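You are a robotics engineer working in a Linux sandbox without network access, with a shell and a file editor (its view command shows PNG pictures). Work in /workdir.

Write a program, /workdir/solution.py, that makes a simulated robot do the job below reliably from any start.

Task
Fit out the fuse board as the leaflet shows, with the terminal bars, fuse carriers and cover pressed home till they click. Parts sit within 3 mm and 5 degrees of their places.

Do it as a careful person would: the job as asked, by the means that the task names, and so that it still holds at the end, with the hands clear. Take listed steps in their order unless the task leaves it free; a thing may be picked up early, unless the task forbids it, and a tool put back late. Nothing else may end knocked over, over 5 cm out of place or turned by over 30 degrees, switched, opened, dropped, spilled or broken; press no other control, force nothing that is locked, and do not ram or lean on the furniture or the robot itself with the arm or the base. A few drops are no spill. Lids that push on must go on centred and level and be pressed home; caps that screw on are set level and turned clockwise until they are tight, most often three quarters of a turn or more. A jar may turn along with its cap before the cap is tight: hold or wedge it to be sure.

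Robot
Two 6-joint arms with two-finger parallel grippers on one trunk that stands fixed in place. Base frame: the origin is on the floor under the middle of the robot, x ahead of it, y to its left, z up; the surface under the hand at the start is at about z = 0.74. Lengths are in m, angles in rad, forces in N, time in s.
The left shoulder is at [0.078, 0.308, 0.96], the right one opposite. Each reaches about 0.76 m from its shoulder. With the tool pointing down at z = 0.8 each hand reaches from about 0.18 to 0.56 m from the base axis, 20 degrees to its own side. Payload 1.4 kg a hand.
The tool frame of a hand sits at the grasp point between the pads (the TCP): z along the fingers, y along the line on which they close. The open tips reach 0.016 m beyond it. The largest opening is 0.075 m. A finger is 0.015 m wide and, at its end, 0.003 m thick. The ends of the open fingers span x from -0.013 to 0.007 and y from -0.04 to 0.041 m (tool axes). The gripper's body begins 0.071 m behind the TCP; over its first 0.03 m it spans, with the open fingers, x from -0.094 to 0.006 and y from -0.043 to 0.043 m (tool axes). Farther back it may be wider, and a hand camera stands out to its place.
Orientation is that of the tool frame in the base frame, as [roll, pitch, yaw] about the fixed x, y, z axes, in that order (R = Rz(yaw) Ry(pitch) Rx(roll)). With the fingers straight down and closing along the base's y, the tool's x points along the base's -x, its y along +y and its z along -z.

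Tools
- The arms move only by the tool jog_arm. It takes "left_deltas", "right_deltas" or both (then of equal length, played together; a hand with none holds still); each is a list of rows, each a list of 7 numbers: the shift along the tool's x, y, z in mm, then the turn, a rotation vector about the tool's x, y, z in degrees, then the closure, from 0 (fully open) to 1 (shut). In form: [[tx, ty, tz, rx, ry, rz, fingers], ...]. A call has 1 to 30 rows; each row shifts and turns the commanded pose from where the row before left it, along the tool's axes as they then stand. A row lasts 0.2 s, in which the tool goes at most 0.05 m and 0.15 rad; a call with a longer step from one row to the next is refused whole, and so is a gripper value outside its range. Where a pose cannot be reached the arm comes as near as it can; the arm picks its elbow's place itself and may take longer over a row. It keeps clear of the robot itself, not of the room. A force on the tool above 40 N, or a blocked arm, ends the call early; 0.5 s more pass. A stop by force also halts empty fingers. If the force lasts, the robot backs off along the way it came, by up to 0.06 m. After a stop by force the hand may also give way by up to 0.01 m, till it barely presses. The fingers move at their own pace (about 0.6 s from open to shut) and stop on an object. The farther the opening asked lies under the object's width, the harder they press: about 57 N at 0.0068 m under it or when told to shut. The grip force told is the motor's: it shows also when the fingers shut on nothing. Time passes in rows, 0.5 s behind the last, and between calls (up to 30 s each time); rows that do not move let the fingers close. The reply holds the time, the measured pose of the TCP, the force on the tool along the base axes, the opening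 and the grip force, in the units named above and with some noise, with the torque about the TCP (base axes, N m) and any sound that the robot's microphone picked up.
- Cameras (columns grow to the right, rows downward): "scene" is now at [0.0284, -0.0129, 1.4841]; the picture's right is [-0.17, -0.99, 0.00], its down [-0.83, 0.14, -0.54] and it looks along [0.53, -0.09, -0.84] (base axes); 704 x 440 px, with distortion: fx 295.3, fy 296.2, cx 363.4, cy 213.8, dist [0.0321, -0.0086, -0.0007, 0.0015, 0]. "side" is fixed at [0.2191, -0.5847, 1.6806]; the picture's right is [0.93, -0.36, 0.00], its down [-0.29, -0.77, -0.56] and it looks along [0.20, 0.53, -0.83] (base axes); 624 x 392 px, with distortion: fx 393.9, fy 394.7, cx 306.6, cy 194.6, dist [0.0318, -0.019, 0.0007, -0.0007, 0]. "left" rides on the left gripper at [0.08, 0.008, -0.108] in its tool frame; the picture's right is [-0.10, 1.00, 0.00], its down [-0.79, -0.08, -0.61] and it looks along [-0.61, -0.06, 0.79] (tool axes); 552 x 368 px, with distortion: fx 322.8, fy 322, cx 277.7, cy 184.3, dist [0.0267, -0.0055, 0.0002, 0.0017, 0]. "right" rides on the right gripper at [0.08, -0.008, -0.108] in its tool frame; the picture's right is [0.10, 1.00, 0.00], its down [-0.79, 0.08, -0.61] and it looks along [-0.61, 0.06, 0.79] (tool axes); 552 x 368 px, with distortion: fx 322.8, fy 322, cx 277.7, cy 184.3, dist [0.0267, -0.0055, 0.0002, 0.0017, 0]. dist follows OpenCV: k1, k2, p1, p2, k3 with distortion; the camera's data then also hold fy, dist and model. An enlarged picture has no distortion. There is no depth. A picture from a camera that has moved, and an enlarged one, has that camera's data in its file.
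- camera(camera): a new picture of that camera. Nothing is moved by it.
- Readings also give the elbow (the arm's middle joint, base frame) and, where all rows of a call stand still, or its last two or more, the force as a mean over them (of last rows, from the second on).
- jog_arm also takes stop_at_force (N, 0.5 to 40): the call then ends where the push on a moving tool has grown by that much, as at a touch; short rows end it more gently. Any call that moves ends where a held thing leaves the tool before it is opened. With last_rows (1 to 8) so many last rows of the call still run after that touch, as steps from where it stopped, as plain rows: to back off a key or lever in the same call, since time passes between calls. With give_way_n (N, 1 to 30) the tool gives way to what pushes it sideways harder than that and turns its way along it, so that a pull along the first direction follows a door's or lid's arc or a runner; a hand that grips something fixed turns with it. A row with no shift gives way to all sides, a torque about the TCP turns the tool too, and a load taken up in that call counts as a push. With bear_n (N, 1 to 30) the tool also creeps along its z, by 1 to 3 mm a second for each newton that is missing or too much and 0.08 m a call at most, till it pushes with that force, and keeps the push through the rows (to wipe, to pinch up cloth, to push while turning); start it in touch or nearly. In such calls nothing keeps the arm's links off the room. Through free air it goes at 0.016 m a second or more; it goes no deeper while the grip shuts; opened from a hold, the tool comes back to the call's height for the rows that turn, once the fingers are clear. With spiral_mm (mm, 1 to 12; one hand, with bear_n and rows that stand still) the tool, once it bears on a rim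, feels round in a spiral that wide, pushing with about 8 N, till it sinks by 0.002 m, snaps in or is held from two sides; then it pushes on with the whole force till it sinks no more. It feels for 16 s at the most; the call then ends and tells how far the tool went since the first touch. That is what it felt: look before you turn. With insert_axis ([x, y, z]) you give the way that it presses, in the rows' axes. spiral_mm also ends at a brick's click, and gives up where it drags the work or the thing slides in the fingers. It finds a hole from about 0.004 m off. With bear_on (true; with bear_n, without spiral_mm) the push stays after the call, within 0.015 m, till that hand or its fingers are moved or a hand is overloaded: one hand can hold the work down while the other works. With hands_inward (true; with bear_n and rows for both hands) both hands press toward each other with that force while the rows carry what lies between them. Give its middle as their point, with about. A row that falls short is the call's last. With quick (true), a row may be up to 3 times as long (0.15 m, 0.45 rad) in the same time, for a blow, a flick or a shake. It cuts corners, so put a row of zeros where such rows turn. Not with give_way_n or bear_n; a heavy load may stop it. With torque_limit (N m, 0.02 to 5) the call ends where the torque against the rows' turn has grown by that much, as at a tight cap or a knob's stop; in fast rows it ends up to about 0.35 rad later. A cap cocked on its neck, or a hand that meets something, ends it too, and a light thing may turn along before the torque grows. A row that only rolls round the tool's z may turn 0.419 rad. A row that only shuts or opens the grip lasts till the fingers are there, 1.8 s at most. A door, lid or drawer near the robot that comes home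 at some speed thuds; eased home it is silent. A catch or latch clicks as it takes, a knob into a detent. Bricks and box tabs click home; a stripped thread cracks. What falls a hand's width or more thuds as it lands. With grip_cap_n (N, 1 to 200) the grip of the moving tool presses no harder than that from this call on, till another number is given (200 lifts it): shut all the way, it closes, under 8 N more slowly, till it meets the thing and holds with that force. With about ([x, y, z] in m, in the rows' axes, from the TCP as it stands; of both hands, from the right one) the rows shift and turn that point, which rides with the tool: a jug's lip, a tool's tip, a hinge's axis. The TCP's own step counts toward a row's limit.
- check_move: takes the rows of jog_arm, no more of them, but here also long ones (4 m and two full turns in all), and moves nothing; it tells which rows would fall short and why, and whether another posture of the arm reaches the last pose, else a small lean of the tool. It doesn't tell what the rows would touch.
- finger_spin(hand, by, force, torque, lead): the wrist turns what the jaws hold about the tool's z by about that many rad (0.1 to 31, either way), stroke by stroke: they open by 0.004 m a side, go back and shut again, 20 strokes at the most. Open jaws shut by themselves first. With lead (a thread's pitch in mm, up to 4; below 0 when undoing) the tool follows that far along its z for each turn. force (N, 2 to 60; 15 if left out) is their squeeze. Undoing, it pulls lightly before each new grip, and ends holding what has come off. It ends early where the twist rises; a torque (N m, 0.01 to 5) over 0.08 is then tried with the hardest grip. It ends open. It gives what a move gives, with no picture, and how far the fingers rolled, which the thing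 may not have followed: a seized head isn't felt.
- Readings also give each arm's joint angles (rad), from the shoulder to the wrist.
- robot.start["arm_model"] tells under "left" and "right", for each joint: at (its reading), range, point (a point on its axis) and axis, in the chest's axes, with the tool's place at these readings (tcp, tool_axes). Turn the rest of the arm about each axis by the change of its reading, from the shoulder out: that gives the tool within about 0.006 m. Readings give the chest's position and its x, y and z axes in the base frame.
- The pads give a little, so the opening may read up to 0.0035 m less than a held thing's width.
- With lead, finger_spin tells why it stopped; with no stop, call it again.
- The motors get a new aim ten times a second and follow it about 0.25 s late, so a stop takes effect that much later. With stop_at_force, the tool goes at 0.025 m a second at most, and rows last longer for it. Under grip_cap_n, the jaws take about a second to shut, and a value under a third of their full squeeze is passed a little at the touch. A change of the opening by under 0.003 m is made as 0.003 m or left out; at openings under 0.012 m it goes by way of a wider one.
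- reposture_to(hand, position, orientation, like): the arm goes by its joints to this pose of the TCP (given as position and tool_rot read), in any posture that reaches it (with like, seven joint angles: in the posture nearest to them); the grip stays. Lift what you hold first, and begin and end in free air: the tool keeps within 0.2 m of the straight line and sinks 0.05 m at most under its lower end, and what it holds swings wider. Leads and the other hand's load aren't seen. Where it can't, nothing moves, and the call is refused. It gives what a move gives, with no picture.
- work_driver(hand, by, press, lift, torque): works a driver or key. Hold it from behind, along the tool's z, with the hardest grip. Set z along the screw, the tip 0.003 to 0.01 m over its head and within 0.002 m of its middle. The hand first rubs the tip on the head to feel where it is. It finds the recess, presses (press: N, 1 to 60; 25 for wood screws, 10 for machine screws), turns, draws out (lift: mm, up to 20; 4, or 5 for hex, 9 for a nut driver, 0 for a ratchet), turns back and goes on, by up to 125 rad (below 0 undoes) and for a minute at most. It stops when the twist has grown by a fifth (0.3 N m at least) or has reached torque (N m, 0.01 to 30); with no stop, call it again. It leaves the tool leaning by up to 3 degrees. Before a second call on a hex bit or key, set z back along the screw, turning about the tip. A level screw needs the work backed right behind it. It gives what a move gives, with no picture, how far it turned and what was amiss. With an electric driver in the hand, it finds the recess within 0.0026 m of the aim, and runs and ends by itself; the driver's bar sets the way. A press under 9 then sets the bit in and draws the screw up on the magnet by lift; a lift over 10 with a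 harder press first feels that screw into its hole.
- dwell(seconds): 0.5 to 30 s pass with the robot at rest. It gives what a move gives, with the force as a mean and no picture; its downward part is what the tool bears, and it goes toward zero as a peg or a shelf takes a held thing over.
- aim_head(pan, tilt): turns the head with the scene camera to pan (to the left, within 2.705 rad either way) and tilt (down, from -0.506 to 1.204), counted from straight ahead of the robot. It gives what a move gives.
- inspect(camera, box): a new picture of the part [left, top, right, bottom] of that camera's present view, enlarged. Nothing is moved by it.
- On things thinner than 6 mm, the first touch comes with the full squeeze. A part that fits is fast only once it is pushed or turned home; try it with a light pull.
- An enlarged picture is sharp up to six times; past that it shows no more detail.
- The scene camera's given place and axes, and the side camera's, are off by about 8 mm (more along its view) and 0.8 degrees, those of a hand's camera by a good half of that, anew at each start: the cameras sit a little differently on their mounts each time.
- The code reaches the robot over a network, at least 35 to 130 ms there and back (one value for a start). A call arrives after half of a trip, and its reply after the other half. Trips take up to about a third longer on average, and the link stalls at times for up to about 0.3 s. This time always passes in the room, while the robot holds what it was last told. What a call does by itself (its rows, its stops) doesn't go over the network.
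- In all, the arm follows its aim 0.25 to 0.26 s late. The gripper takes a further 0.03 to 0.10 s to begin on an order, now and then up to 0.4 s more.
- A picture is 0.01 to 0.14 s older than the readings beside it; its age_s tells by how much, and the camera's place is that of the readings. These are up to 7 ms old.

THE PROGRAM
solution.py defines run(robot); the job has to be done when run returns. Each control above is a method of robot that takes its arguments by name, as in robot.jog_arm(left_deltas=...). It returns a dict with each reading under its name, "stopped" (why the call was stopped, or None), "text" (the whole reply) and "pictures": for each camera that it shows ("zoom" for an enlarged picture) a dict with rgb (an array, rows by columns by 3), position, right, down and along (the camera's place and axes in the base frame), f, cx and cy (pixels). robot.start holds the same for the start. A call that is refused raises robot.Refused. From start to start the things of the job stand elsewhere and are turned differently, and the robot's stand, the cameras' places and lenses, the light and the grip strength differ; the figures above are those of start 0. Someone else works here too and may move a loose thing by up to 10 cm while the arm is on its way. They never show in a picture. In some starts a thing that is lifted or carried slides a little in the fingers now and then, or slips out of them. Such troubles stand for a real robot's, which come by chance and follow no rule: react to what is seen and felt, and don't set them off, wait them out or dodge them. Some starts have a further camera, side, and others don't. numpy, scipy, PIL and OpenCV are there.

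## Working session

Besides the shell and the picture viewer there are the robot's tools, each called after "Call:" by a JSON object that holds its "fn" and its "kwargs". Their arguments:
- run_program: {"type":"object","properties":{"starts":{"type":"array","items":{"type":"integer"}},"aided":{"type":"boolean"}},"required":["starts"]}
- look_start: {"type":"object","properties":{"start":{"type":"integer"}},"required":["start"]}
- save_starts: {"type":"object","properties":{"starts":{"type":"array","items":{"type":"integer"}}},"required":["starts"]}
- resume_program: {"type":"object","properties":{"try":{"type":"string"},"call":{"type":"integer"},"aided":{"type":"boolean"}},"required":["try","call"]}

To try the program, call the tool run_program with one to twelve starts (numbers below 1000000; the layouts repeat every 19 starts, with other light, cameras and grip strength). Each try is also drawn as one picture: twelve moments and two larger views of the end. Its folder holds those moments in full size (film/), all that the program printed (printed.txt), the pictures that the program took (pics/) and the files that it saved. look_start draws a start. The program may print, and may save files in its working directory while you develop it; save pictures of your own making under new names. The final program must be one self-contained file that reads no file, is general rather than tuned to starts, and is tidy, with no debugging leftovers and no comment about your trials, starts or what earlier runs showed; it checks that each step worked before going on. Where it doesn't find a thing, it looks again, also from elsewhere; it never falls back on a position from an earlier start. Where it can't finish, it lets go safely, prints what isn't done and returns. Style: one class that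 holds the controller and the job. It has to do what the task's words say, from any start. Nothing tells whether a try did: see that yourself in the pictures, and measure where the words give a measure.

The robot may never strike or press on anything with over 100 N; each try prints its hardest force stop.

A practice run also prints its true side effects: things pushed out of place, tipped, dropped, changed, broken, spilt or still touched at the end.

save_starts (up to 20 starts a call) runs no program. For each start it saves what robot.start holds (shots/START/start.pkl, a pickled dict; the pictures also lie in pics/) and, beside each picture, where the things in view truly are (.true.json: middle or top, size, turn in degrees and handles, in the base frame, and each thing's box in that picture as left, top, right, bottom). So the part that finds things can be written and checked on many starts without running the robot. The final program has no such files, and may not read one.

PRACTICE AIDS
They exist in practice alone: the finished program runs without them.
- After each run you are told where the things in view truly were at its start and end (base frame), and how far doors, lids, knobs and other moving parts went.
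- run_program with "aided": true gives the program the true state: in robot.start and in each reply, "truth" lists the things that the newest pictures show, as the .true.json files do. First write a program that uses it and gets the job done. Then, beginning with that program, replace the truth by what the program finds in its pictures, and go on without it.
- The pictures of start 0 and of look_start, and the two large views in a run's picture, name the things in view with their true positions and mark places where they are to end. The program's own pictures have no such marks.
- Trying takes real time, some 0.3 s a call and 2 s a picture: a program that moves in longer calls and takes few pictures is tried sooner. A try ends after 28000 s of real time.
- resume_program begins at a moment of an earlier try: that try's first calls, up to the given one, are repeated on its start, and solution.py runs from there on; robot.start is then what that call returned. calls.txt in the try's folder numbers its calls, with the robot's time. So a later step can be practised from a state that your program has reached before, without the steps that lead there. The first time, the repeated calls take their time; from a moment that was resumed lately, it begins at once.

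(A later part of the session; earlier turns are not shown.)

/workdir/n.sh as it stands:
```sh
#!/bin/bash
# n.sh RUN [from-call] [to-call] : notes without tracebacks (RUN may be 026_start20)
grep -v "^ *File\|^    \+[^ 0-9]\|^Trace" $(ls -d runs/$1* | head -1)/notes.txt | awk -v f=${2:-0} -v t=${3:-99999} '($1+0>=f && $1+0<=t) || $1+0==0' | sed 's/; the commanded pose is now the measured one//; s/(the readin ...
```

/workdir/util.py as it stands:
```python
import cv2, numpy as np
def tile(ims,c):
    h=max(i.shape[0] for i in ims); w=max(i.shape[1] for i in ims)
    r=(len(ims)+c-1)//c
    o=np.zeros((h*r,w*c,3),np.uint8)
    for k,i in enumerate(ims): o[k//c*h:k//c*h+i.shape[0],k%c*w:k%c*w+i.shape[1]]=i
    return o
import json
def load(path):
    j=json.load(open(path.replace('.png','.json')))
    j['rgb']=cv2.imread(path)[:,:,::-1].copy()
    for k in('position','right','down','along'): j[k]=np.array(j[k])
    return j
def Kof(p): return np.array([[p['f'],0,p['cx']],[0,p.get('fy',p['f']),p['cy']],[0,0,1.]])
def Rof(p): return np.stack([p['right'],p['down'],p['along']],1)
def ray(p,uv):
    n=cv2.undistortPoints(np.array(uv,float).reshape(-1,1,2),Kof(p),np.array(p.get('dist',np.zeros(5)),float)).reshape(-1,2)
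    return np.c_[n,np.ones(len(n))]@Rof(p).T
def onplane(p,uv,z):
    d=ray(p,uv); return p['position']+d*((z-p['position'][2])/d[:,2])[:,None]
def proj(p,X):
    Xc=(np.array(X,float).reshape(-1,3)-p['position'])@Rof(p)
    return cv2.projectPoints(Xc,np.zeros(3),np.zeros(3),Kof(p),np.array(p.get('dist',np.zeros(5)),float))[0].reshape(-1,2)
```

```bash
cd /workdir && sed -n 330,640p src/f_job.py
```

```text
    def hands(self, most_lean=90):
        return [(number, lean) for number in (0, 1) for lean in LEANS if abs(lean) <= most_lean]

    def ways_to_take(self, thing, pose, hands, slanted=True):
        """The best grip on a thing at this pose, for each (arm's number, lean) that has one."""
        shape, around, ways = KINDS[thing.kind], self.obstacles(thing), {}
        skews = [skew for skew in both_ways(shape.skews * slanted)
                 if not skew or clearance(apply(pose @ spin(z=skew), surface_points(thing.model)), around) > 4]
        for hand, roll, skew, flip, slack in product(hands, both_ways(shape.rolls * slanted), skews, (0, 180), (14, 8)):
            cost, best = 1.5 * abs(roll) + 0.7 * abs(skew) + 14 - slack, ways.get(hand, Record(cost=np.inf))
            if cost < best.cost:
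                grip = grasp(thing.kind, hand[1], flip, roll, skew)
                opening = opening_for(thing.kind, hand[1], roll, skew, slack)
                cost += self.strain(self.arms[hand[0]], pose @ grip, opening, around)
                if cost < best.cost:
                    ways[hand] = Record(cost=cost, grip=grip, opening=opening, roll=roll, skew=skew)
        return ways

    def ways_to_set(self, thing, goal, hands, tilts=()):
        """The best turn of a held thing at its goal, for each (arm's number, lean) that has one."""
        width, around, ways = KINDS[thing.kind].size[0], self.obstacles(thing), {}
        for (number, lean), flip, tilt in product(hands, (0, 180), both_ways(tilts)):
            turned = spin(z=flip) @ frame((-0.06 * tilt, 0, 0.09 * abs(tilt))) @ spin(y=tilt)
            tool = raised(goal @ turned @ grasp(thing.kind, lean), 3)
            cost = self.strain(self.arms[number], tool, width + 2, around) + 1.5 * abs(tilt) + 0.5 * abs(lean - 5)
            if cost < ways.get((number, lean), Record(cost=np.inf)).cost:
                ways[number, lean] = Record(cost=cost, turned=turned)
        return ways

    def plan(self, thing, takings, settings):
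        """The best pair of a way to take a thing and a way to set it down, or None."""
        return cheapest(Record(thing=thing, arm=self.arms[number], lean=lean, take=take,
                               turned=settings[number, lean].turned,
                               cost=take.cost + settings[number, lean].cost + 10 * (self.arms[number] is not self.working))
                        for (number, lean), take in takings.items() if (number, lean) in settings)

    def plan_relay(self, thing, takings, settings):
        """A plan that takes a thing to a free spot on the table, from where it can be fitted."""
        hands = sorted(takings, key=lambda hand: takings[hand].cost + 0.5 * abs(hand[1]))[:3]
        around, points, plans = self.obstacles(thing), surface_points(thing.model), []
        for x, y, yaw in product((360, 405, 470), range(-120, 361, 60), (-90, -45, 0, 45)):
            spot = frame((x, y, TABLE_Z)) @ spin(z=yaw)
            if clearance(apply(spot, points), around) > 25:
                there = self.plan(thing, takings, self.ways_to_set(thing, spot, hands))
                onward = there and self.plan(thing, self.ways_to_take(thing, spot, settings, False), settings)
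                if onward:
                    there.spot = spot
                    there.cost += onward.cost + 0.03 * np.linalg.norm((spot - thing.pose)[:2, 3])
                    plans.append(there)
        return cheapest(plans)

    def plan_drag(self, thing):
        """A plan that hooks a far part from behind and draws it nearer along the table."""
        around, plans = self.obstacles(thing), []
        for arm, lean, flip, beyond in product(self.arms, range(-58, 59, 4), (0, 180), (10, 7, 4)):
            grip = hook(thing.kind, lean, flip, beyond)
            back = -np.sign(lean) * (thing.pose @ spin(z=flip))[:3, 0]
            cost = self.strain(arm, thing.pose @ grip, 0, around, 4) if abs(lean) > 20 else np.inf
            for length in range(15, 151, 15) if cost < np.inf else ():
                pose = frame(back * length) @ thing.pose
                if (clearance(apply(pose, surface_points(thing.model)), around) < 18
                        or self.strain(arm, pose @ grip, 0, around, 4) == np.inf):
                    break
                plans.append(Record(thing=thing, arm=arm, grip=grip, shift=back * length,
                                    cost=cost + 0.5 * abs(lean) - 3 * beyond + max(pose[0, 3], 660) + 0.1 * length))
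        return cheapest(plans)

    # ------------------------------------------------------------ handling parts

    def pick(self, plan):
        """Takes a part and lifts it; gives False if, seen from near, it calls for another plan."""
        arm, thing, take, shape = plan.arm, plan.thing, plan.take, KINDS[plan.thing.kind]
        over = top_of(thing.kind) - shape.tip + 9
        self.approach(arm, drawn_back(arm, raised(thing.pose @ take.grip, over + 16), 9), take.opening)
        pose = self.find_again(arm, thing)
        if self.strain(arm, pose @ take.grip, take.opening, [], 6) == np.inf:
            return False
        self.settle(arm, drawn_back(arm, raised(pose @ take.grip, over), 5), 2.0)
        pose = self.sight_loose(arm, thing, pose, spread(1.5, (0.4, 0.4, 2)))
        miss = self.settle(arm, pose @ take.grip, 1.2, pace=3, rounds=4)
        if miss[2] > 3:
            raise RuntimeError(f"the fingers do not get down beside the {thing.colour} {thing.kind}")
        self.set_fingers(arm, 0)
        note('gripped', miss, arm.opening) #DEV
        if not shape.size[0] - 4 < arm.opening < shape.size[0] + 4:
            self.set_fingers(arm, max(take.opening, arm.opening + 6))
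            raise RuntimeError(f"the fingers missed the {thing.colour} {thing.kind}")
        self.loose = [other for other in self.loose if other is not thing]
        held = inverse(frame(miss @ pose[:3, :3] * (0, 1, 1)) @ grasp(thing.kind, plan.lean))
        arm.held = Record(thing=thing, pose=held, origin=pose @ take.grip @ held,
                          model=solid(part_blocks(thing.kind, thing.colour)))
        self.send(arm, [self.command(arm, drawn_back(arm, raised(arm.pose, shape.below + rise), 5))
                        for rise in (3, 8, 14, 22)], pace=5)
        doubt = spread((0.7, 2.5 + abs(take.skew) / 10, 2.5), (4, 1 + abs(take.roll) / 2, 1 + abs(take.skew) / 10))
        if not self.sight_held(arm, self.look(arm), doubt):
            raise RuntimeError(f"the {thing.colour} {thing.kind} does not lie well in the hand")
        return True

    def let_go(self, arm, target, slack):
        """Keeps the part lightly down on its place, opens the fingers a little and takes them straight up."""
        kind = arm.held.thing.kind
        with suppress(RuntimeError):
            self.send(arm, [self.command(arm, target, 1.2)], pace=15)
        note('eased', (arm.pose - target)[:3, 3]) #DEV
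        arm.held = None
        self.set_fingers(arm, KINDS[kind].size[0] + slack)
        self.rise(arm, top_of(kind) - KINDS[kind].tip + 16, pace=4)

    def put_down(self, arm, spot):
        """Stands the held part on the table, or in the rack."""
        thing, target = arm.held.thing, spot @ inverse(arm.held.pose)
        below = KINDS[thing.kind].below
        self.travel(arm, raised(target, below + 22))
        self.settle(arm, raised(target, below + 8), 1.0 if below else 3.0)
        self.glide(arm, target, pace=2)
        self.bear(arm, target, 2)
        thing.pose = levelled(arm.pose @ arm.held.pose, thing.pose[2, 3])
        self.let_go(arm, target, 10)
        self.loose.append(thing)

    def drag(self, plan):
        """Hooks a part from behind with the shut fingers and draws it along the table."""
        arm, thing = plan.arm, plan.thing
        self.approach(arm, drawn_back(arm, raised(thing.pose @ plan.grip, 30), 11), 0)
        pose = self.find_again(arm, thing)
        if self.strain(arm, pose @ plan.grip, 0, [], 2.5) == np.inf:
            return
        self.settle(arm, raised(pose @ plan.grip, 14), 2.0)
        target = self.sight_loose(arm, thing, pose, spread(1.5, (0.4, 0.4, 2))) @ plan.grip
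        note('hooked', self.glide(arm, target, pace=3)) #DEV
        self.send(arm, [self.command(arm, frame(plan.shift * share) @ target, 1.5) for share in np.linspace(0, 1, 8)],
                  pace=6)
        note('dragged', (arm.pose - target)[:3, 3], arm.force) #DEV
        self.rise(arm, 30)
        thing.pose = frame(plan.shift) @ thing.pose
        self.find_again(arm, thing)

    def line_up(self, arm, place, height):
        """Holds the part true over its place on the board; gives the tool's pose for the part at that place."""
        for count in range(4):
            target = self.board @ place @ inverse(arm.held.pose)
            self.settle(arm, raised(target, height + (0 if count else 5)), 1.0 if count else 2.5)
            view = self.look(arm)
            seen = self.sight_held(arm, view, spread((0.4, 1.5, 1.5), (2.5, 0.5, 0.5)))
            board = self.sight_board(arm, view, apply(arm.eye @ arm.held.pose, corners(arm.held.model)))
            if seen and board is not None and count:
                note('off', between(board @ place, arm.eye @ arm.held.pose) * DEG) #DEV
                target = self.board @ place @ inverse(arm.held.pose)
                if np.linalg.norm((arm.pose - target)[:2, 3]) > 1:
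                    self.settle(arm, raised(target, height))
                return target
        raise RuntimeError("the part cannot be lined up with its place")

    def press_in(self, arm, target, shape):
        """Lowers the held part into its seat and presses it down; tells whether it went all the way."""
        point = apply(target @ arm.held.pose, (0, 0, shape.base + shape.size[2] / 2))
        self.glide(arm, target, pace=2)
        height = self.bear(arm, target, 4, point)[2]
        if height > shape.caught:
            return False
        for force in shape.pushes:
            if self.clicked or (height < DOWN and force > self.strength(arm, target, point)):
                break
            for aside in NUDGES if force == shape.pushes[0] else NUDGES[:1]:
                height = self.bear(arm, target, force, point, aside)[2]
                if height < DOWN:
                    break
        return self.clicked or height < DOWN

    def insert(self, seat, plan):
        arm, shape, place = plan.arm, KINDS[seat.kind], seat.pose @ plan.turned
        self.travel(arm, raised(self.board @ place @ inverse(arm.held.pose), shape.entry + 16))
        self.clicked = False
        for _ in range(5):
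            target = self.line_up(arm, place, shape.entry + 6)
            if self.press_in(arm, target, shape):
                break
        else:
            raise RuntimeError(f"the {seat.name} does not go in")
        seat.filled, seat.done = True, self.clicked
        self.let_go(arm, target, shape.release)
        if seat.kind == "shield":
            self.sight_seated(arm, seat)
            seat.done = True

    def push_home(self, seat):
        """Presses a part that lies in its seat with the shut fingers of the arm that can push hardest there."""
        point = apply(self.board @ seat.pose, (0, 0, top_of(seat.kind)))
        plans = []
        for arm, yaw, lean in product(self.arms, (-30, -15, 0, 15, 30), range(0, 50, 5)):
            target = poking(point, yaw, lean)
            strain = self.strain(arm, raised(target, 4), 0, self.obstacles())
            plans.append(Record(arm=arm, target=target, cost=0.3 * strain + 0.03 * abs(yaw)
                                + 4 * (arm is not self.working) - self.strength(arm, target, point)))
        arm, target = cheapest(plans).arm, cheapest(plans).target
        note('== push', seat.name, arm.name, between(pointing(point), target)[3:] * 57.3, self.strength(arm, target, point)) #DEV
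        self.approach(arm, raised(target, 25), 0)
        self.sight_board(arm, self.look(arm))
        self.settle(arm, raised(target, 10), 1.5)
        self.clicked = False
        self.glide(arm, target, pace=3)
        for force in (4, 11, 17, 23, 29):
            miss = self.bear(arm, target, force, point) + (0, 0, FLEX * force)
            if self.clicked or np.linalg.norm(miss[:2]) > 4 + 0.2 * force or not -6 < miss[2] < 5 + FLEX * force:
                break
        seat.done = self.clicked
        self.glide(arm, target, pace=15)
        self.rise(arm, 25)
        if not seat.done:
            raise RuntimeError(f"the {seat.name} does not click")

    def fill(self, seat):
        """Gets a fitting part into a seat, by way of the table if it lies awkwardly."""
        things = [thing for thing in self.loose if (thing.kind, thing.colour) == (seat.kind, seat.colour)]
        if not things:
            raise RuntimeError(f"there is no {seat.colour} {seat.kind} to be seen")
        shape = KINDS[seat.kind]
        settings = self.ways_to_set(things[0], self.board @ seat.pose, self.hands(shape.lean), shape.tilts)
        for _ in range(6):
            plan = cheapest(self.plan(thing, self.ways_to_take(thing, thing.pose, settings), settings)
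                            for thing in things)
            if plan:
                note('==', seat.name, plan.arm.name, plan.lean, plan.take.roll, plan.take.skew, plan.take.opening, plan.cost) #DEV
                if self.pick(plan):
                    return self.insert(seat, plan)
                continue
            takings = [self.ways_to_take(thing, thing.pose, self.hands()) for thing in things]
            plan = cheapest(self.plan_relay(thing, ways, settings) for thing, ways in zip(things, takings) if ways)
            if plan:
                note('== relay', plan.thing.pose[:2, 3], plan.arm.name, plan.lean, plan.take.roll, plan.take.skew, plan.take.opening, plan.cost, plan.spot[:2, 3], heading(plan.spot)) #DEV
                if self.pick(plan):
                    self.put_down(plan.arm, plan.spot @ plan.turned)
                continue
            plan = cheapest(self.plan_drag(thing) for thing in things)
            if not plan:
                break
            note('== drag', plan.thing.pose[:2, 3], plan.arm.name, plan.shift) #DEV
            self.drag(plan)
        raise RuntimeError(f"the {seat.colour} {seat.kind} cannot be got at")

    def prepare(self):
        for arm in self.arms:
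            self.calibrate_camera(arm)
            self.park(arm)
        self.find_the_board()
        self.survey()
        for arm in self.arms:
            self.calibrate_arm(arm)

    def retreat(self, arm):
        """Lifts the hand clear, also through the stops that friction causes at full stretch."""
        target = drawn_back(arm, raised(arm.pose, 30), 16)
        for _ in range(6):
            with suppress(RuntimeError):
                self.glide(arm, target, 6, [0])
                return

    def recover(self):
        """Frees the hands after a mishap and looks the table over again."""
        arm = self.working
        if arm is not None:
            self.retreat(arm)
            if arm.held is not None and arm.opening > KINDS[arm.held.thing.kind].size[0] - 4:
                self.put_down(arm, arm.held.origin)
            arm.held = None
        self.survey()

    def persist(self, seat, task, state):
        """Works on a seat until it is in this state."""
        for attempt in range(6):
            try:
                if attempt:
                    self.recover()
                if not getattr(seat, state):
                    task(seat)
                return
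            except RuntimeError as mishap:
                note('MISHAP', mishap) #DEV
                print(f"{seat.name}: {mishap}")
        raise RuntimeError(f"the {seat.name} could not be fitted")

    def run(self):
        try:
            self.prepare()
            for number in sorted({seat.step for seat in self.seats}):
                for task, state in ((self.fill, "filled"), (self.push_home, "done")):
                    for seat in self.seats:
                        if seat.step == number:
                            self.persist(seat, task, state)
        except RuntimeError as mishap:
            print(f"Stopping: {mishap}.")
        for arm in self.arms:
            with suppress(RuntimeError):
                self.park(arm)
        missing = [seat.name for seat in self.seats if not seat.done]
        print("Not done: " + ", ".join(missing) + "." if missing else "The fuse board is fitted out.")


def run(robot):
    FuseBoardJob(robot).run()
```

```bash
cd /workdir && ls runs | tail -12; for r in 029_start69; do ./n.sh $r 40 260; done
```

```text
028_start53
028_start54
028_start55
028_start56
029_start57
029_start58
029_start61
029_start64
029_start66
029_start69
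029_start73
029_start75
  40    96 loose 0.64 0.95 [0.8 1.7 -0.0 0.0 -0.0 -0.0]
  41    99   settle [0.6 1.2 1.7]
  42    99 loose 0.59 0.96 [-0.2 0.1 -0.5 0.0 0.0 0.0]
  43   102   settle [-0.0 0.4 2.5]
  44   104 gripped [-0.0 0.4 2.5] 9.10
  46   106 held 0.58 0.85 [0.2 -0.7 1.4 -1.9 0.1 0.1]
  51   120   settle [1.0 1.1 2.8]
  53   124 bear 2 (0, 0) [-1.2 -0.4 2.7] [0.2 1.5 4.2] [-0.1 -0.2 -0.1] False
  54   125 eased [0.8 0.8 4.3]
  56   129 == terminal bar 1 left -10 0 0 24.00 35.50
  62   147 loose 0.65 1.00 [6.2 -1.2 2.1 0.0 -0.1 -0.4]
  63   150   settle [-0.4 -0.9 1.3]
  64   150 loose 0.56 0.98 [-0.7 -1.4 -1.5 -0.1 -0.0 -0.4]
  65   153   settle [0.6 0.1 1.6]
  66   155 gripped [0.6 0.1 1.6] 9.20
  68   157 held 0.62 1.00 [0.0 -1.3 2.0 -0.7 -0.1 -0.2]
  72   165   settle [0.1 -0.5 3.0]
  73   165 held 0.76 0.89 [0.3 0.1 0.1 -0.1 0.1 -0.0]
  73   165 board 0.85 0.57 [0.8 -0.4 -0.8 0.0 0.1 0.1] [0.3 0.2 0.5 0.3 0.2 0.1]
  74   168   settle [-1.0 -0.2 1.2]
  75   168 held 0.79 0.86 [0.1 -0.9 -0.0 2.4 0.0 0.1]
  75   168 board 0.86 0.56 [0.3 0.2 -0.7 0.2 0.1 0.0] [0.2 0.2 0.3 0.2 0.1 0.1]
  75   168 off [2.0 -1.4 14.9 2.3 -0.2 0.0]
  76   171   settle [-1.1 -0.7 -1.1]
  77   173   settle [-0.9 -0.8 -0.8]
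  78   175   settle [-0.9 -1.8 0.9]
  79   176   settle [-0.2 0.8 -0.5]
  81   181 bear 4 (0, 0) [-1.1 -0.3 4.7] [0.7 0.2 5.5] [0.3 -0.1 0.3] False
  82   184   settle [-0.9 0.4 -3.1]
  83   184 held 0.81 0.91 [0.0 -1.0 -0.1 0.2 0.0 0.0]
  83   184 board 0.83 0.61 [0.5 0.2 -0.2 0.0 -0.0 0.2] [0.4 0.2 0.3 0.2 0.2 0.1]
  84   187   settle [0.6 0.1 1.2]
  85   187 held 0.77 0.79 [0.0 -0.0 -0.0 0.1 0.0 -0.0]
  85   187 held 0.79 0.96 [0.0 3.4 0.4 2.3 0.0 0.1]
  85   187 board 0.81 0.63 [0.2 -0.1 -0.3 -0.0 -0.1 0.1] [0.3 0.1 0.3 0.2 0.1 0.1]
  85   187 off [3.7 3.4 14.4 2.5 -0.0 -0.0]
  86   190   settle [0.3 -0.1 1.0]
  88   194 bear 4 (0, 0) [0.3 0.5 6.2] [0.6 0.3 7.8] [0.2 -0.0 0.4] False
  89   197   settle [-1.2 1.1 -3.1]
  90   197 held 0.80 0.90 [0.0 -0.0 0.0 0.2 0.0 -0.1]
  90   197 board 0.85 0.66 [-0.4 0.1 0.2 -0.0 -0.1 0.1] [0.3 0.1 0.3 0.2 0.1 0.1]
  91   200   settle [-0.7 0.9 0.1]
  92   202   settle [-1.9 -0.3 -2.5]
  93   203   settle [1.0 0.6 2.4]
  94   205   settle [0.6 -1.1 1.4]
  95   207   settle [0.1 0.9 -1.6]
  96   207 held 0.79 0.87 [0.0 0.0 0.0 -0.0 0.0 0.0]
  96   207 board 0.83 0.64 [-0.5 -0.3 0.0 -0.1 -0.0 -0.0] [0.2 0.1 0.2 0.2 0.1 0.1]
  96   207 off [2.7 1.5 11.0 0.2 0.1 0.0]
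  97   210   settle [0.8 1.1 0.5]
  98   212   settle [0.8 1.2 -0.4]
  99   214   settle [-0.6 1.1 -2.2]
 100   215   settle [0.1 0.3 -0.7]
 102   220 bear 4 (0, 0) [2.1 -0.3 6.4] [1.2 0.8 7.8] [0.3 -0.2 0.3] False
 103   223   settle [-0.4 -0.1 -1.2]
 104   223 held 0.73 0.90 [0.0 0.0 0.0 0.0 0.0 -0.0]
 104   223 board 0.83 0.61 [-0.9 -1.3 -1.0 0.1 -0.1 -0.1] [0.4 0.2 0.3 0.2 0.1 0.1]
 105   226   settle [0.7 0.1 0.9]
 106   226 held 0.70 0.90 [-0.0 -0.1 -0.1 -0.3 -0.0 0.2]
 106   226 board 0.83 0.65 [-1.3 1.0 0.9 -0.1 -0.2 -0.0] [0.3 0.1 0.2 0.2 0.1 0.1]
 106   226 off [2.5 1.1 12.2 -0.1 0.1 0.3]
 108   231 bear 4 (0, 0) [7.4 -1.8 5.4] [0.9 0.8 7.9] [0.4 -0.1 0.3] False
 109   234   settle [-0.4 1.0 -2.7]
 110   234 held 0.79 0.90 [0.0 -0.0 -0.0 0.2 0.0 -0.1]
 110   234 board 0.86 0.66 [-0.2 -0.6 -0.4 0.1 -0.1 -0.0] [0.3 0.1 0.3 0.2 0.1 0.1]
 111   237   settle [1.3 0.5 1.8]
 112   238   settle [-0.2 -0.4 0.3]
 113   238 held 0.78 0.88 [-0.0 -0.0 -0.0 -0.1 -0.0 0.1]
 113   238 board 0.85 0.65 [-0.3 -0.0 0.2 -0.0 -0.1 -0.1] [0.4 0.1 0.2 0.2 0.1 0.1]
 113   238 off [2.6 -0.1 12.8 0.0 0.1 0.1]
 115   244 bear 4 (0, 0) [4.4 -0.8 4.9] [0.9 0.5 7.5] [0.3 -0.1 0.1] False
 115   244 MISHAP the terminal bar 1 does not go in
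 119   255   settle [1.0 -0.4 2.7]
 121   258 bear 2 (0, 0) [-0.9 0.4 2.9] [0.7 -0.5 5.7] [-0.0 -0.2 0.2] False
 122   259 eased [0.2 -0.9 5.6]
 131   273 survey 19 of 19
 132   294 checkpoint
 132   294 == terminal bar 1 left -10 0 0 24.00 26.01
 136   306 loose 0.62 0.96 [-4.1 -0.2 2.8 0.3 0.2 0.3]
 137   308   settle [-1.5 -1.6 1.7]
 138   310   settle [-0.7 -0.5 1.2]
 139   310 loose 0.60 0.97 [0.3 -0.6 0.7 0.1 0.0 0.2]
 140   314   settle [-1.0 -1.3 1.6]
 141   315   settle [0.3 -0.9 1.1]
 142   317 gripped [0.3 -0.9 1.1] 9.20
 144   319 held 0.65 1.00 [-0.2 0.6 0.6 0.8 -0.0 0.1]
 149   338   settle [-0.5 -0.6 1.8]
 150   338 held 0.74 1.00 [0.3 0.1 0.4 0.2 0.1 -0.0]
 150   338 board 0.84 0.62 [1.3 0.3 -0.1 0.1 0.0 0.1] [0.2 0.2 0.3 0.2 0.1 0.1]
 151   340   settle [-0.9 -1.3 0.1]
 152   342   settle [-1.7 -0.4 -0.8]
 153   344   settle [-0.3 -0.5 1.9]
 154   344 held 0.75 0.85 [0.0 -1.0 -0.1 -1.3 0.0 0.0]
 154   344 board 0.84 0.56 [1.1 0.5 0.0 0.1 0.1 0.0] [0.3 0.2 0.3 0.2 0.2 0.1]
 154   344 off [2.4 -2.5 14.8 -1.4 -0.1 -0.1]
 155   347   settle [-0.6 0.4 0.2]
 157   352 bear 4 (0, 0) [-3.9 1.8 4.4] [1.4 -0.9 5.1] [0.3 0.5 -0.0] False
 158   354   settle [-0.4 0.7 -3.5]
 159   354 held 0.74 0.61 [-0.0 0.3 0.0 0.1 0.0 -0.2]
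 159   354 held 0.76 0.90 [0.1 2.3 0.6 2.3 0.1 -0.2]
 159   354 board 0.82 0.57 [-0.7 -0.2 -0.3 0.1 -0.0 -0.0] [0.3 0.2 0.3 0.2 0.2 0.1]
 160   357   settle [-0.9 -0.5 -1.5]
 161   359   settle [-1.0 0.1 -2.2]
 162   361   settle [1.0 0.0 2.5]
 163   363   settle [0.7 -0.2 1.3]
 164   363 held 0.79 1.00 [-0.0 -1.4 0.3 -1.2 -0.0 -0.1]
 164   363 board 0.84 0.58 [1.2 0.4 0.1 0.1 0.1 0.1] [0.3 0.2 0.3 0.2 0.2 0.1]
 164   363 off [3.3 -2.8 14.3 -1.0 -0.1 -0.3]
 165   366   settle [0.4 -0.0 1.2]
 167   370 bear 4 (0, 0) [1.3 -0.3 5.2] [1.3 0.3 5.5] [0.3 0.0 0.3] False
 168   373   settle [-0.3 0.2 -3.7]
 169   373 held 0.77 0.81 [-0.0 -0.1 0.2 -0.5 -0.0 0.0]
 169   373 board 0.80 0.58 [0.4 0.0 -0.1 0.0 -0.1 0.1] [0.3 0.2 0.3 0.2 0.2 0.1]
 170   376   settle [-0.5 1.0 -1.2]
 171   378   settle [0.1 0.7 -0.2]
 172   378 held 0.79 0.73 [0.0 -0.1 0.0 0.9 0.0 -0.1]
 172   378 held 0.77 0.86 [0.1 -3.0 -0.4 0.6 0.1 -0.3]
 172   378 board 0.80 0.56 [-0.7 -0.4 -0.1 0.1 -0.1 -0.0] [0.3 0.2 0.3 0.2 0.2 0.1]
 172   378 off [3.3 -1.6 12.1 0.8 0.1 -0.2]
 173   381   settle [-0.3 -0.3 -0.7]
 175   386 bear 4 (0, 0) [0.7 -0.9 5.5] [1.1 -1.1 5.5] [0.3 0.2 0.4] False
 176   388   settle [-0.6 -1.3 -2.8]
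 177   388 held 0.77 0.82 [-0.0 0.5 -0.1 -0.2 -0.0 0.1]
 177   388 board 0.84 0.62 [0.9 0.3 0.2 0.0 0.0 0.2] [0.2 0.2 0.3 0.2 0.2 0.1]
 178   391   settle [-0.7 -0.7 -0.8]
 179   391 held 0.78 0.81 [-0.0 -0.7 0.4 0.5 -0.0 -0.1]
 179   391 board 0.81 0.57 [0.2 -0.1 -0.2 0.0 -0.0 0.1] [0.2 0.1 0.3 0.2 0.2 0.1]
 179   391 off [1.9 -1.5 12.8 0.6 0.2 -0.3]
 180   394   settle [-0.8 -0.6 -1.2]
 181   396   settle [-0.7 -0.7 -1.3]
 182   398   settle [-0.6 -0.1 -0.0]
 184   402 bear 4 (0, 0) [-0.3 0.0 5.9] [1.2 -0.3 7.6] [0.3 -0.0 0.4] False
 185   405   settle [-1.4 0.2 -4.0]
 186   405 held 0.82 0.76 [0.0 -1.5 -0.1 0.4 0.0 -0.0]
 186   405 held 0.82 0.71 [0.0 -0.4 0.2 1.0 0.0 -0.0]
 186   405 board 0.86 0.63 [-0.2 0.2 0.1 -0.0 -0.1 0.1] [0.4 0.2 0.3 0.2 0.1 0.1]
 187   408   settle [-0.5 -0.5 -0.7]
 188   408 held 0.76 0.74 [0.0 0.0 0.0 -0.1 0.0 0.0]
 188   408 held 0.78 0.73 [-0.1 1.3 0.3 0.2 -0.1 0.2]
 188   408 board 0.82 0.63 [0.3 0.2 -0.1 -0.0 -0.0 0.1] [0.4 0.1 0.2 0.2 0.1 0.1]
 188   408 off [1.8 -0.7 12.3 0.1 0.4 -0.1]
 190   414 bear 4 (0, 0) [-10.0 1.7 4.9] [1.2 0.1 7.7] [0.2 -0.1 0.2] False
 190   414 MISHAP the terminal bar 1 does not go in
 196   435   settle [-0.4 0.1 0.4]
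 198   439 bear 2 (0, 0) [-1.1 3.4 2.9] [0.1 -1.1 2.6] [-0.2 -0.3 -0.1] False
 199   440 eased [0.5 -1.0 2.8]
 207   454 survey 19 of 19
 208   477 checkpoint
 208   477 == terminal bar 1 left -10 0 0 24.00 25.63
 212   489 loose 0.02 0.00 [-0.0 0.0 0.0 0.0 0.0 0.0]
 212   489 MISHAP the brass bar is not where it was
 219   502 survey 19 of 19
 220   521 checkpoint
 220   521 == terminal bar 1 left -10 -8 0 24.00 37.63
 224   533 loose 0.72 0.83 [-4.5 2.9 0.9 0.1 0.2 -0.2]
 225   536   settle [0.9 0.3 1.8]
 226   536 loose 0.65 0.71 [-0.1 0.7 -0.8 0.1 0.0 -0.2]
 227   539   settle [-0.1 0.3 1.1]
 228   541 gripped [-0.1 0.3 1.1] 9.30
 230   543 held 0.70 0.92 [-0.0 -0.4 -0.0 -1.6 0.6 -0.2]
 234   552   settle [-1.0 -1.4 2.3]
 235   552 held 0.74 0.78 [0.2 0.1 0.4 0.8 0.1 -0.1]
 235   552 held 0.77 0.89 [0.1 -0.3 3.8 1.3 0.1 -0.4]
 235   552 board 0.86 0.55 [0.5 0.0 0.0 0.1 0.2 -0.1] [0.2 0.2 0.4 0.2 0.2 0.1]
 236   555   settle [-1.9 -1.1 1.2]
 237   556   settle [-0.3 -0.3 0.5]
 238   556 held 0.75 0.79 [0.1 -1.0 0.0 2.6 0.0 0.2]
 238   556 held 0.80 0.83 [-0.1 -2.0 1.7 -5.1 -0.2 -0.4]
 238   556 board 0.84 0.54 [-0.1 0.2 -0.2 0.1 0.2 -0.0] [0.2 0.1 0.3 0.2 0.2 0.1]
 238   556 off [2.4 -1.3 13.5 2.5 -0.2 0.2]
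 239   560   settle [-0.9 -1.3 -0.0]
 240   562   settle [-1.3 -0.7 -0.8]
 241   563   settle [0.2 -0.6 1.2]
 243   568 bear 4 (0, 0) [-1.1 0.5 6.2] [0.5 0.1 5.6] [0.3 -0.0 0.4] False
 244   571   settle [-1.0 -0.5 -4.9]
 245   572   settle [-0.6 0.4 -3.0]
 246   572 held 0.75 0.68 [-0.0 -0.2 -0.1 -0.3 -0.0 0.2]
 246   572 held 0.77 0.89 [-0.0 -1.5 -0.3 -1.2 -0.1 0.3]
 246   572 board 0.83 0.65 [0.1 0.1 0.0 -0.1 -0.0 0.0] [0.4 0.1 0.2 0.2 0.1 0.1]
 247   576   settle [-0.6 0.4 0.7]
 248   576 held 0.73 0.74 [0.0 0.8 -0.1 -0.9 -0.0 -0.1]
 248   576 held 0.77 0.78 [0.1 -1.5 -1.4 -3.7 0.1 -0.4]
 248   576 board 0.84 0.61 [-2.0 -0.7 -0.0 0.0 -0.1 -0.1] [0.3 0.1 0.3 0.2 0.1 0.1]
 248   576 off [2.9 3.2 13.1 -0.7 0.2 0.1]
 249   579   settle [0.9 0.8 2.4]
 250   580   settle [0.7 0.9 1.8]
 251   582   settle [0.4 0.8 0.8]
 253   587 bear 4 (0, 0) [1.9 -0.2 5.4] [1.4 0.3 6.3] [0.5 -0.1 0.2] False
 254   590   settle [-0.1 0.5 -2.9]
 255   590 held 0.76 0.78 [0.1 -0.0 -0.2 -0.0 0.0 -0.1]
 255   590 held 0.76 0.83 [0.1 1.7 0.2 0.1 0.1 -0.3]
 255   590 board 0.85 0.57 [-0.4 -0.6 0.1 0.1 -0.1 -0.1] [0.2 0.1 0.3 0.2 0.2 0.1]
 256   593   settle [-0.7 0.8 -3.4]
 257   595   settle [-0.4 0.4 -2.1]
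 258   595 held 0.78 0.70 [0.0 -0.1 -0.2 -0.5 0.0 -0.0]
 258   595 held 0.79 1.00 [0.0 3.4 0.3 0.9 -0.1 0.1]
 258   595 board 0.81 0.56 [-0.3 -0.2 -0.0 -0.0 -0.1 -0.1] [0.2 0.1 0.3 0.2 0.2 0.1]
 258   595 off [2.0 4.2 11.1 1.2 0.1 0.3]
 259   598   settle [0.2 0.8 1.7]
```

```bash
cd /workdir && python3 show.py 029_start69 75,106,154,179 2 100,60,460,340 2.5; ls runs/029_start69 runs/029_start69/film
```

```text
runs/029_start69:
calls.txt
film
film.png
log.pkl
notes.txt
pics
printed.txt
solution.py

runs/029_start69/film:
00_0s.png
01_80s.png
02_130s.png
03_218s.png
04_347s.png
05_549s.png
06_757s.png
07_1037s.png
08_1279s.png
09_1578s.png
10_1846s.png
11_2258s.png
```

View /workdir/tmp/a.png

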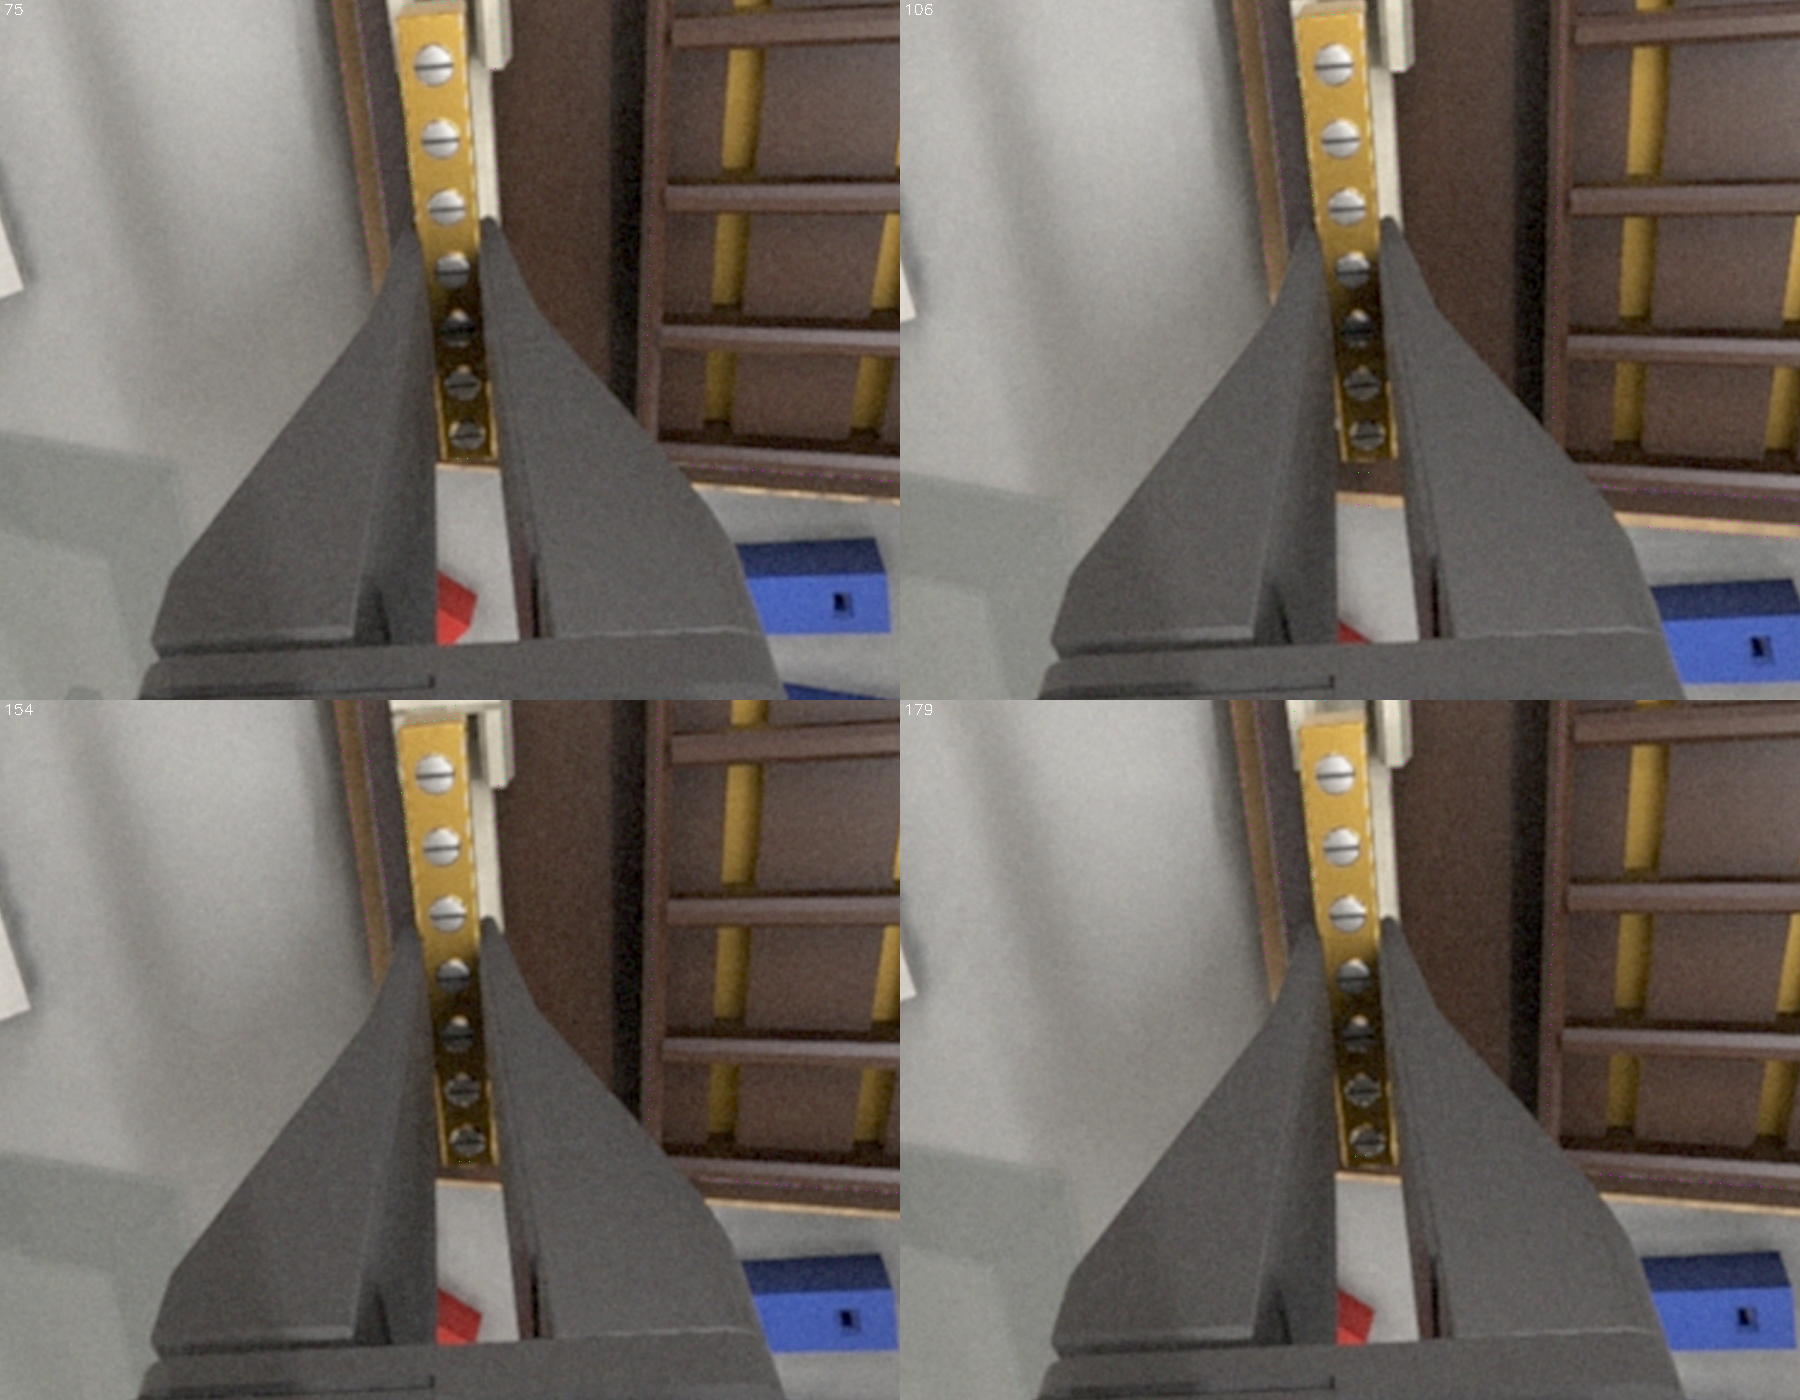

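```bash
cd /workdir && for s in 57 58 61 64 66 75; do echo "--- $s"; ./n.sh 029_start$s | grep -n "" | awk '/== green shield/{exit} {print}' | grep "==\|bear\|MISHAP\|TEXT" | cut -d: -f2- | sed 's/ (0, 0)//; s/\[[^]]*\] \[\([^]]*\)\] \[[^]]*\]/[\1]/' | head -60; done
```

```text
--- 57
  37    83 == relay [641.7 -390.9] right -10 14 0 26.00 91.29 [360.0 -60.0] -45.00
  40   102 MISHAP the brass bar is not where it was
  47   134 == relay [579.7 -319.4] right -10 0 0 24.00 52.20 [360.0 -60.0] -45.00
  63   177 bear 2 [1.0 1.0 0.9] False
  66   181 == terminal bar 1 left -20 0 0 24.00 34.50
  87   225 bear 4 [1.3 -1.2 6.5] False
  94   237 bear 4 [-1.0 0.4 1.3] False
 100   246 == terminal bar 2 right 35 -20 -20 30.00 87.00
 131   309 bear 4 [1.0 -2.0 8.4] False
 140   326 bear 4 [1.0 -1.1 8.4] False
 146   338 bear 4 [3.3 2.3 9.1] False
 152   349 bear 4 [1.5 0.6 7.8] False
 161   366 bear 4 [0.1 -0.2 7.7] False
 161   366 MISHAP the terminal bar 2 does not go in
 167   380 bear 2 [2.3 0.8 6.7] False
 178   418 == terminal bar 2 right -35 20 0 28.00 67.54
 197   457 bear 4 [3.6 0.7 12.3] False
 206   474 TEXT heard: snap
 206   474 bear 4 [-1.6 -1.7 6.8] True
 223   506 bear 4 [-1.6 -0.2 12.2] True
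 238   534 bear 4 [-1.8 -0.6 12.8] True
 253   563 bear 4 [-1.3 -1.1 14.3] True
 253   563 MISHAP the terminal bar 2 does not go in
 254   566 TEXT stopped in row 12 (right hand): the held thing left the tool
 263   601 == terminal bar 2 right 35 -20 0 28.00 65.17
 266   610 MISHAP the brass bar is not where it was
 273   641 == terminal bar 2 right 35 -20 0 28.00 65.12
 278   653 MISHAP the brass bar is not where it was
 285   684 == terminal bar 2 right 35 -20 0 28.00 65.12
 290   695 MISHAP the brass bar is not where it was
 297   727 == terminal bar 2 right 35 -20 0 28.00 75.21
 300   736 MISHAP the brass bar is not where it was
--- 58
  40    85 == relay [627.9 -246.2] right 0 20 0 26.00 81.90 [360.0 -120.0] -45.00
  58   131 bear 2 [-0.5 0.9 0.5] False
  62   137 == terminal bar 1 left -20 0 0 24.00 30.52
  84   183 bear 4 [-0.7 -0.4 0.8] False
  90   191 == drag [767.7 -275.9] right [-120.0 2.9 -0.0]
 105   229 == terminal bar 2 right 35 -14 -20 30.00 74.16
 126   269 bear 4 [1.4 0.2 7.7] False
 133   282 bear 4 [0.3 0.4 6.2] False
 142   298 bear 4 [1.1 0.7 4.9] False
 150   313 bear 4 [-0.0 0.2 0.2] False
 154   319 == push terminal bar 1 left [0.0 -25.0 0.0] 17.59
 163   343 bear 4 [0.1 0.6 1.1] False
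 164   345 bear 11 [-1.1 0.0 -2.1] False
 165   347 TEXT heard: snap
 165   347 bear 17 [-2.9 0.5 -5.8] True
 169   354 == push terminal bar 2 left [0.0 -45.0 0.0] 11.68
 174   363 bear 4 [0.0 -0.1 0.5] False
 175   366 TEXT heard: snap
 175   366 bear 11 [-1.6 -0.0 -4.0] True
--- 61
  37    79 == relay [655.0 -201.6] right 30 -20 0 28.00 103.38 [360.0 -60.0] -45.00
  53   130 bear 2 [-1.3 -0.7 -0.2] False
  56   135 == terminal bar 1 left -20 0 0 24.00 41.06
  78   179 bear 4 [-1.1 0.1 1.1] False
  83   186 == terminal bar 2 right 35 -20 -20 30.00 92.90
 107   239 bear 4 [0.2 0.5 1.9] False
 111   245 == push terminal bar 1 left [0.0 -35.0 0.0] 17.69
 119   267 bear 4 [-0.0 -1.2 2.2] False
 120   269 TEXT heard: snap
 120   269 bear 11 [-1.6 -0.3 0.1] True
 124   276 == push terminal bar 2 left [5.9 -44.7 14.2] 12.67
 129   285 bear 4 [-0.9 -0.3 2.2] False
 130   287 TEXT heard: snap
 130   287 bear 11 [-1.6 2.3 -0.2] True
--- 64
  37    79 == relay [687.5 -204.5] right -10 -20 0 26.00 113.28 [405.0 -120.0] 0.00
  44   105 MISHAP the brass bar is not where it was
  52   137 == relay [687.6 -204.5] right -10 -20 0 26.00 103.30 [405.0 -120.0] 0.00
  72   186 bear 2 [1.7 0.9 7.8] False
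  75   191 == terminal bar 1 left 20 0 0 24.00 36.34
  98   240 bear 4 [0.9 -2.0 6.3] False
 110   261 bear 4 [0.5 0.4 6.6] False
 118   276 bear 4 [0.5 0.7 6.6] False
 125   288 bear 4 [1.3 -2.4 7.0] False
 132   301 bear 4 [0.9 -2.0 7.1] False
 132   301 MISHAP the terminal bar 1 does not go in
 138   316 bear 2 [1.3 1.8 1.1] False
 148   350 == terminal bar 1 left 30 0 0 24.00 24.50
 168   391 bear 4 [-0.5 0.1 -0.7] False
 173   398 == drag [749.7 -353.5] right [-88.8 14.3 -0.0]
 184   430 == terminal bar 2 right 30 -20 0 28.00 63.41
 188   441 MISHAP the brass bar is not where it was
 195   471 == terminal bar 2 right 35 -14 -20 30.00 67.77
 218   517 bear 4 [1.6 0.6 5.6] False
 225   531 bear 4 [-0.9 0.0 2.5] False
 229   536 == push terminal bar 1 left [0.0 -30.0 0.0] 17.67
 237   559 bear 4 [0.9 1.1 1.8] False
 238   561 TEXT heard: snap
 238   561 bear 11 [-0.6 1.0 -1.5] True
 242   568 == push terminal bar 2 left [0.0 -45.0 0.0] 12.49
 247   577 bear 4 [-0.1 -0.3 0.8] False
 248   580 TEXT heard: snap
 248   580 bear 11 [-0.6 1.8 -3.1] True
--- 66
  37    82 == relay [659.5 -168.9] right 40 0 -20 30.00 87.80 [405.0 -60.0] 0.00
  53   129 bear 2 [-1.4 -1.7 -1.9] False
  56   133 == terminal bar 1 left 25 0 0 24.00 38.00
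  80   183 bear 4 [1.5 -0.6 6.9] False
  87   197 bear 4 [1.0 -0.9 7.4] False
  95   213 bear 4 [2.5 -0.5 8.7] False
 101   224 bear 4 [3.3 -1.1 11.4] False
 107   236 bear 4 [2.9 -0.3 11.0] False
 107   236 MISHAP the terminal bar 1 does not go in
 113   250 bear 2 [0.7 -1.2 7.6] False
 124   288 == terminal bar 1 left 25 0 0 24.00 28.00
 145   331 bear 4 [-1.1 -0.2 1.0] False
 150   338 == terminal bar 2 right 35 -20 -35 40.00 97.50
 182   407 bear 4 [1.3 0.3 9.1] False
 197   435 bear 4 [-1.0 0.1 3.2] False
 201   441 == push terminal bar 1 left [0.0 -30.0 0.0] 17.71
 210   467 bear 4 [-0.3 -1.2 2.2] False
 211   469 bear 11 [-0.7 0.1 0.4] False
 212   471 TEXT heard: snap
 212   471 bear 17 [-2.2 0.8 -2.2] True
 215   477 == push terminal bar 2 left [0.0 -45.0 0.0] 13.15
 220   487 TEXT heard: snap
 220   487 bear 4 [-1.2 -0.7 1.4] True
--- 75
  37    80 == relay [690.0 -174.4] right 44 -20 0 28.00 107.32 [405.0 0.0] 0.00
  54   134 bear 2 [-0.8 -0.4 -0.8] False
  57   138 == terminal bar 1 left 35 0 0 24.00 37.80
  84   191 bear 4 [1.0 -0.4 5.1] False
  90   203 bear 4 [-0.5 0.8 0.9] False
  94   208 == terminal bar 2 right 35 20 35 40.00 108.04
 129   281 bear 4 [-1.2 0.5 5.6] False
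 141   303 bear 4 [0.9 -2.3 8.8] False
 148   316 bear 4 [1.6 -1.6 7.7] False
 156   330 bear 4 [1.9 -1.0 7.4] False
 163   343 bear 4 [1.8 1.8 7.7] False
 163   343 MISHAP the terminal bar 2 does not go in
 167   356 MISHAP the right arm cannot reach [ 697. -349.  784.]
 169   359 MISHAP the right arm cannot reach [ 697. -349.  784.]
 171   362 MISHAP the right arm cannot reach [ 697. -349.  784.]
 173   365 MISHAP the right arm cannot reach [ 697. -349.  784.]
 175   368 MISHAP the right arm cannot reach [ 697. -349.  784.]
```

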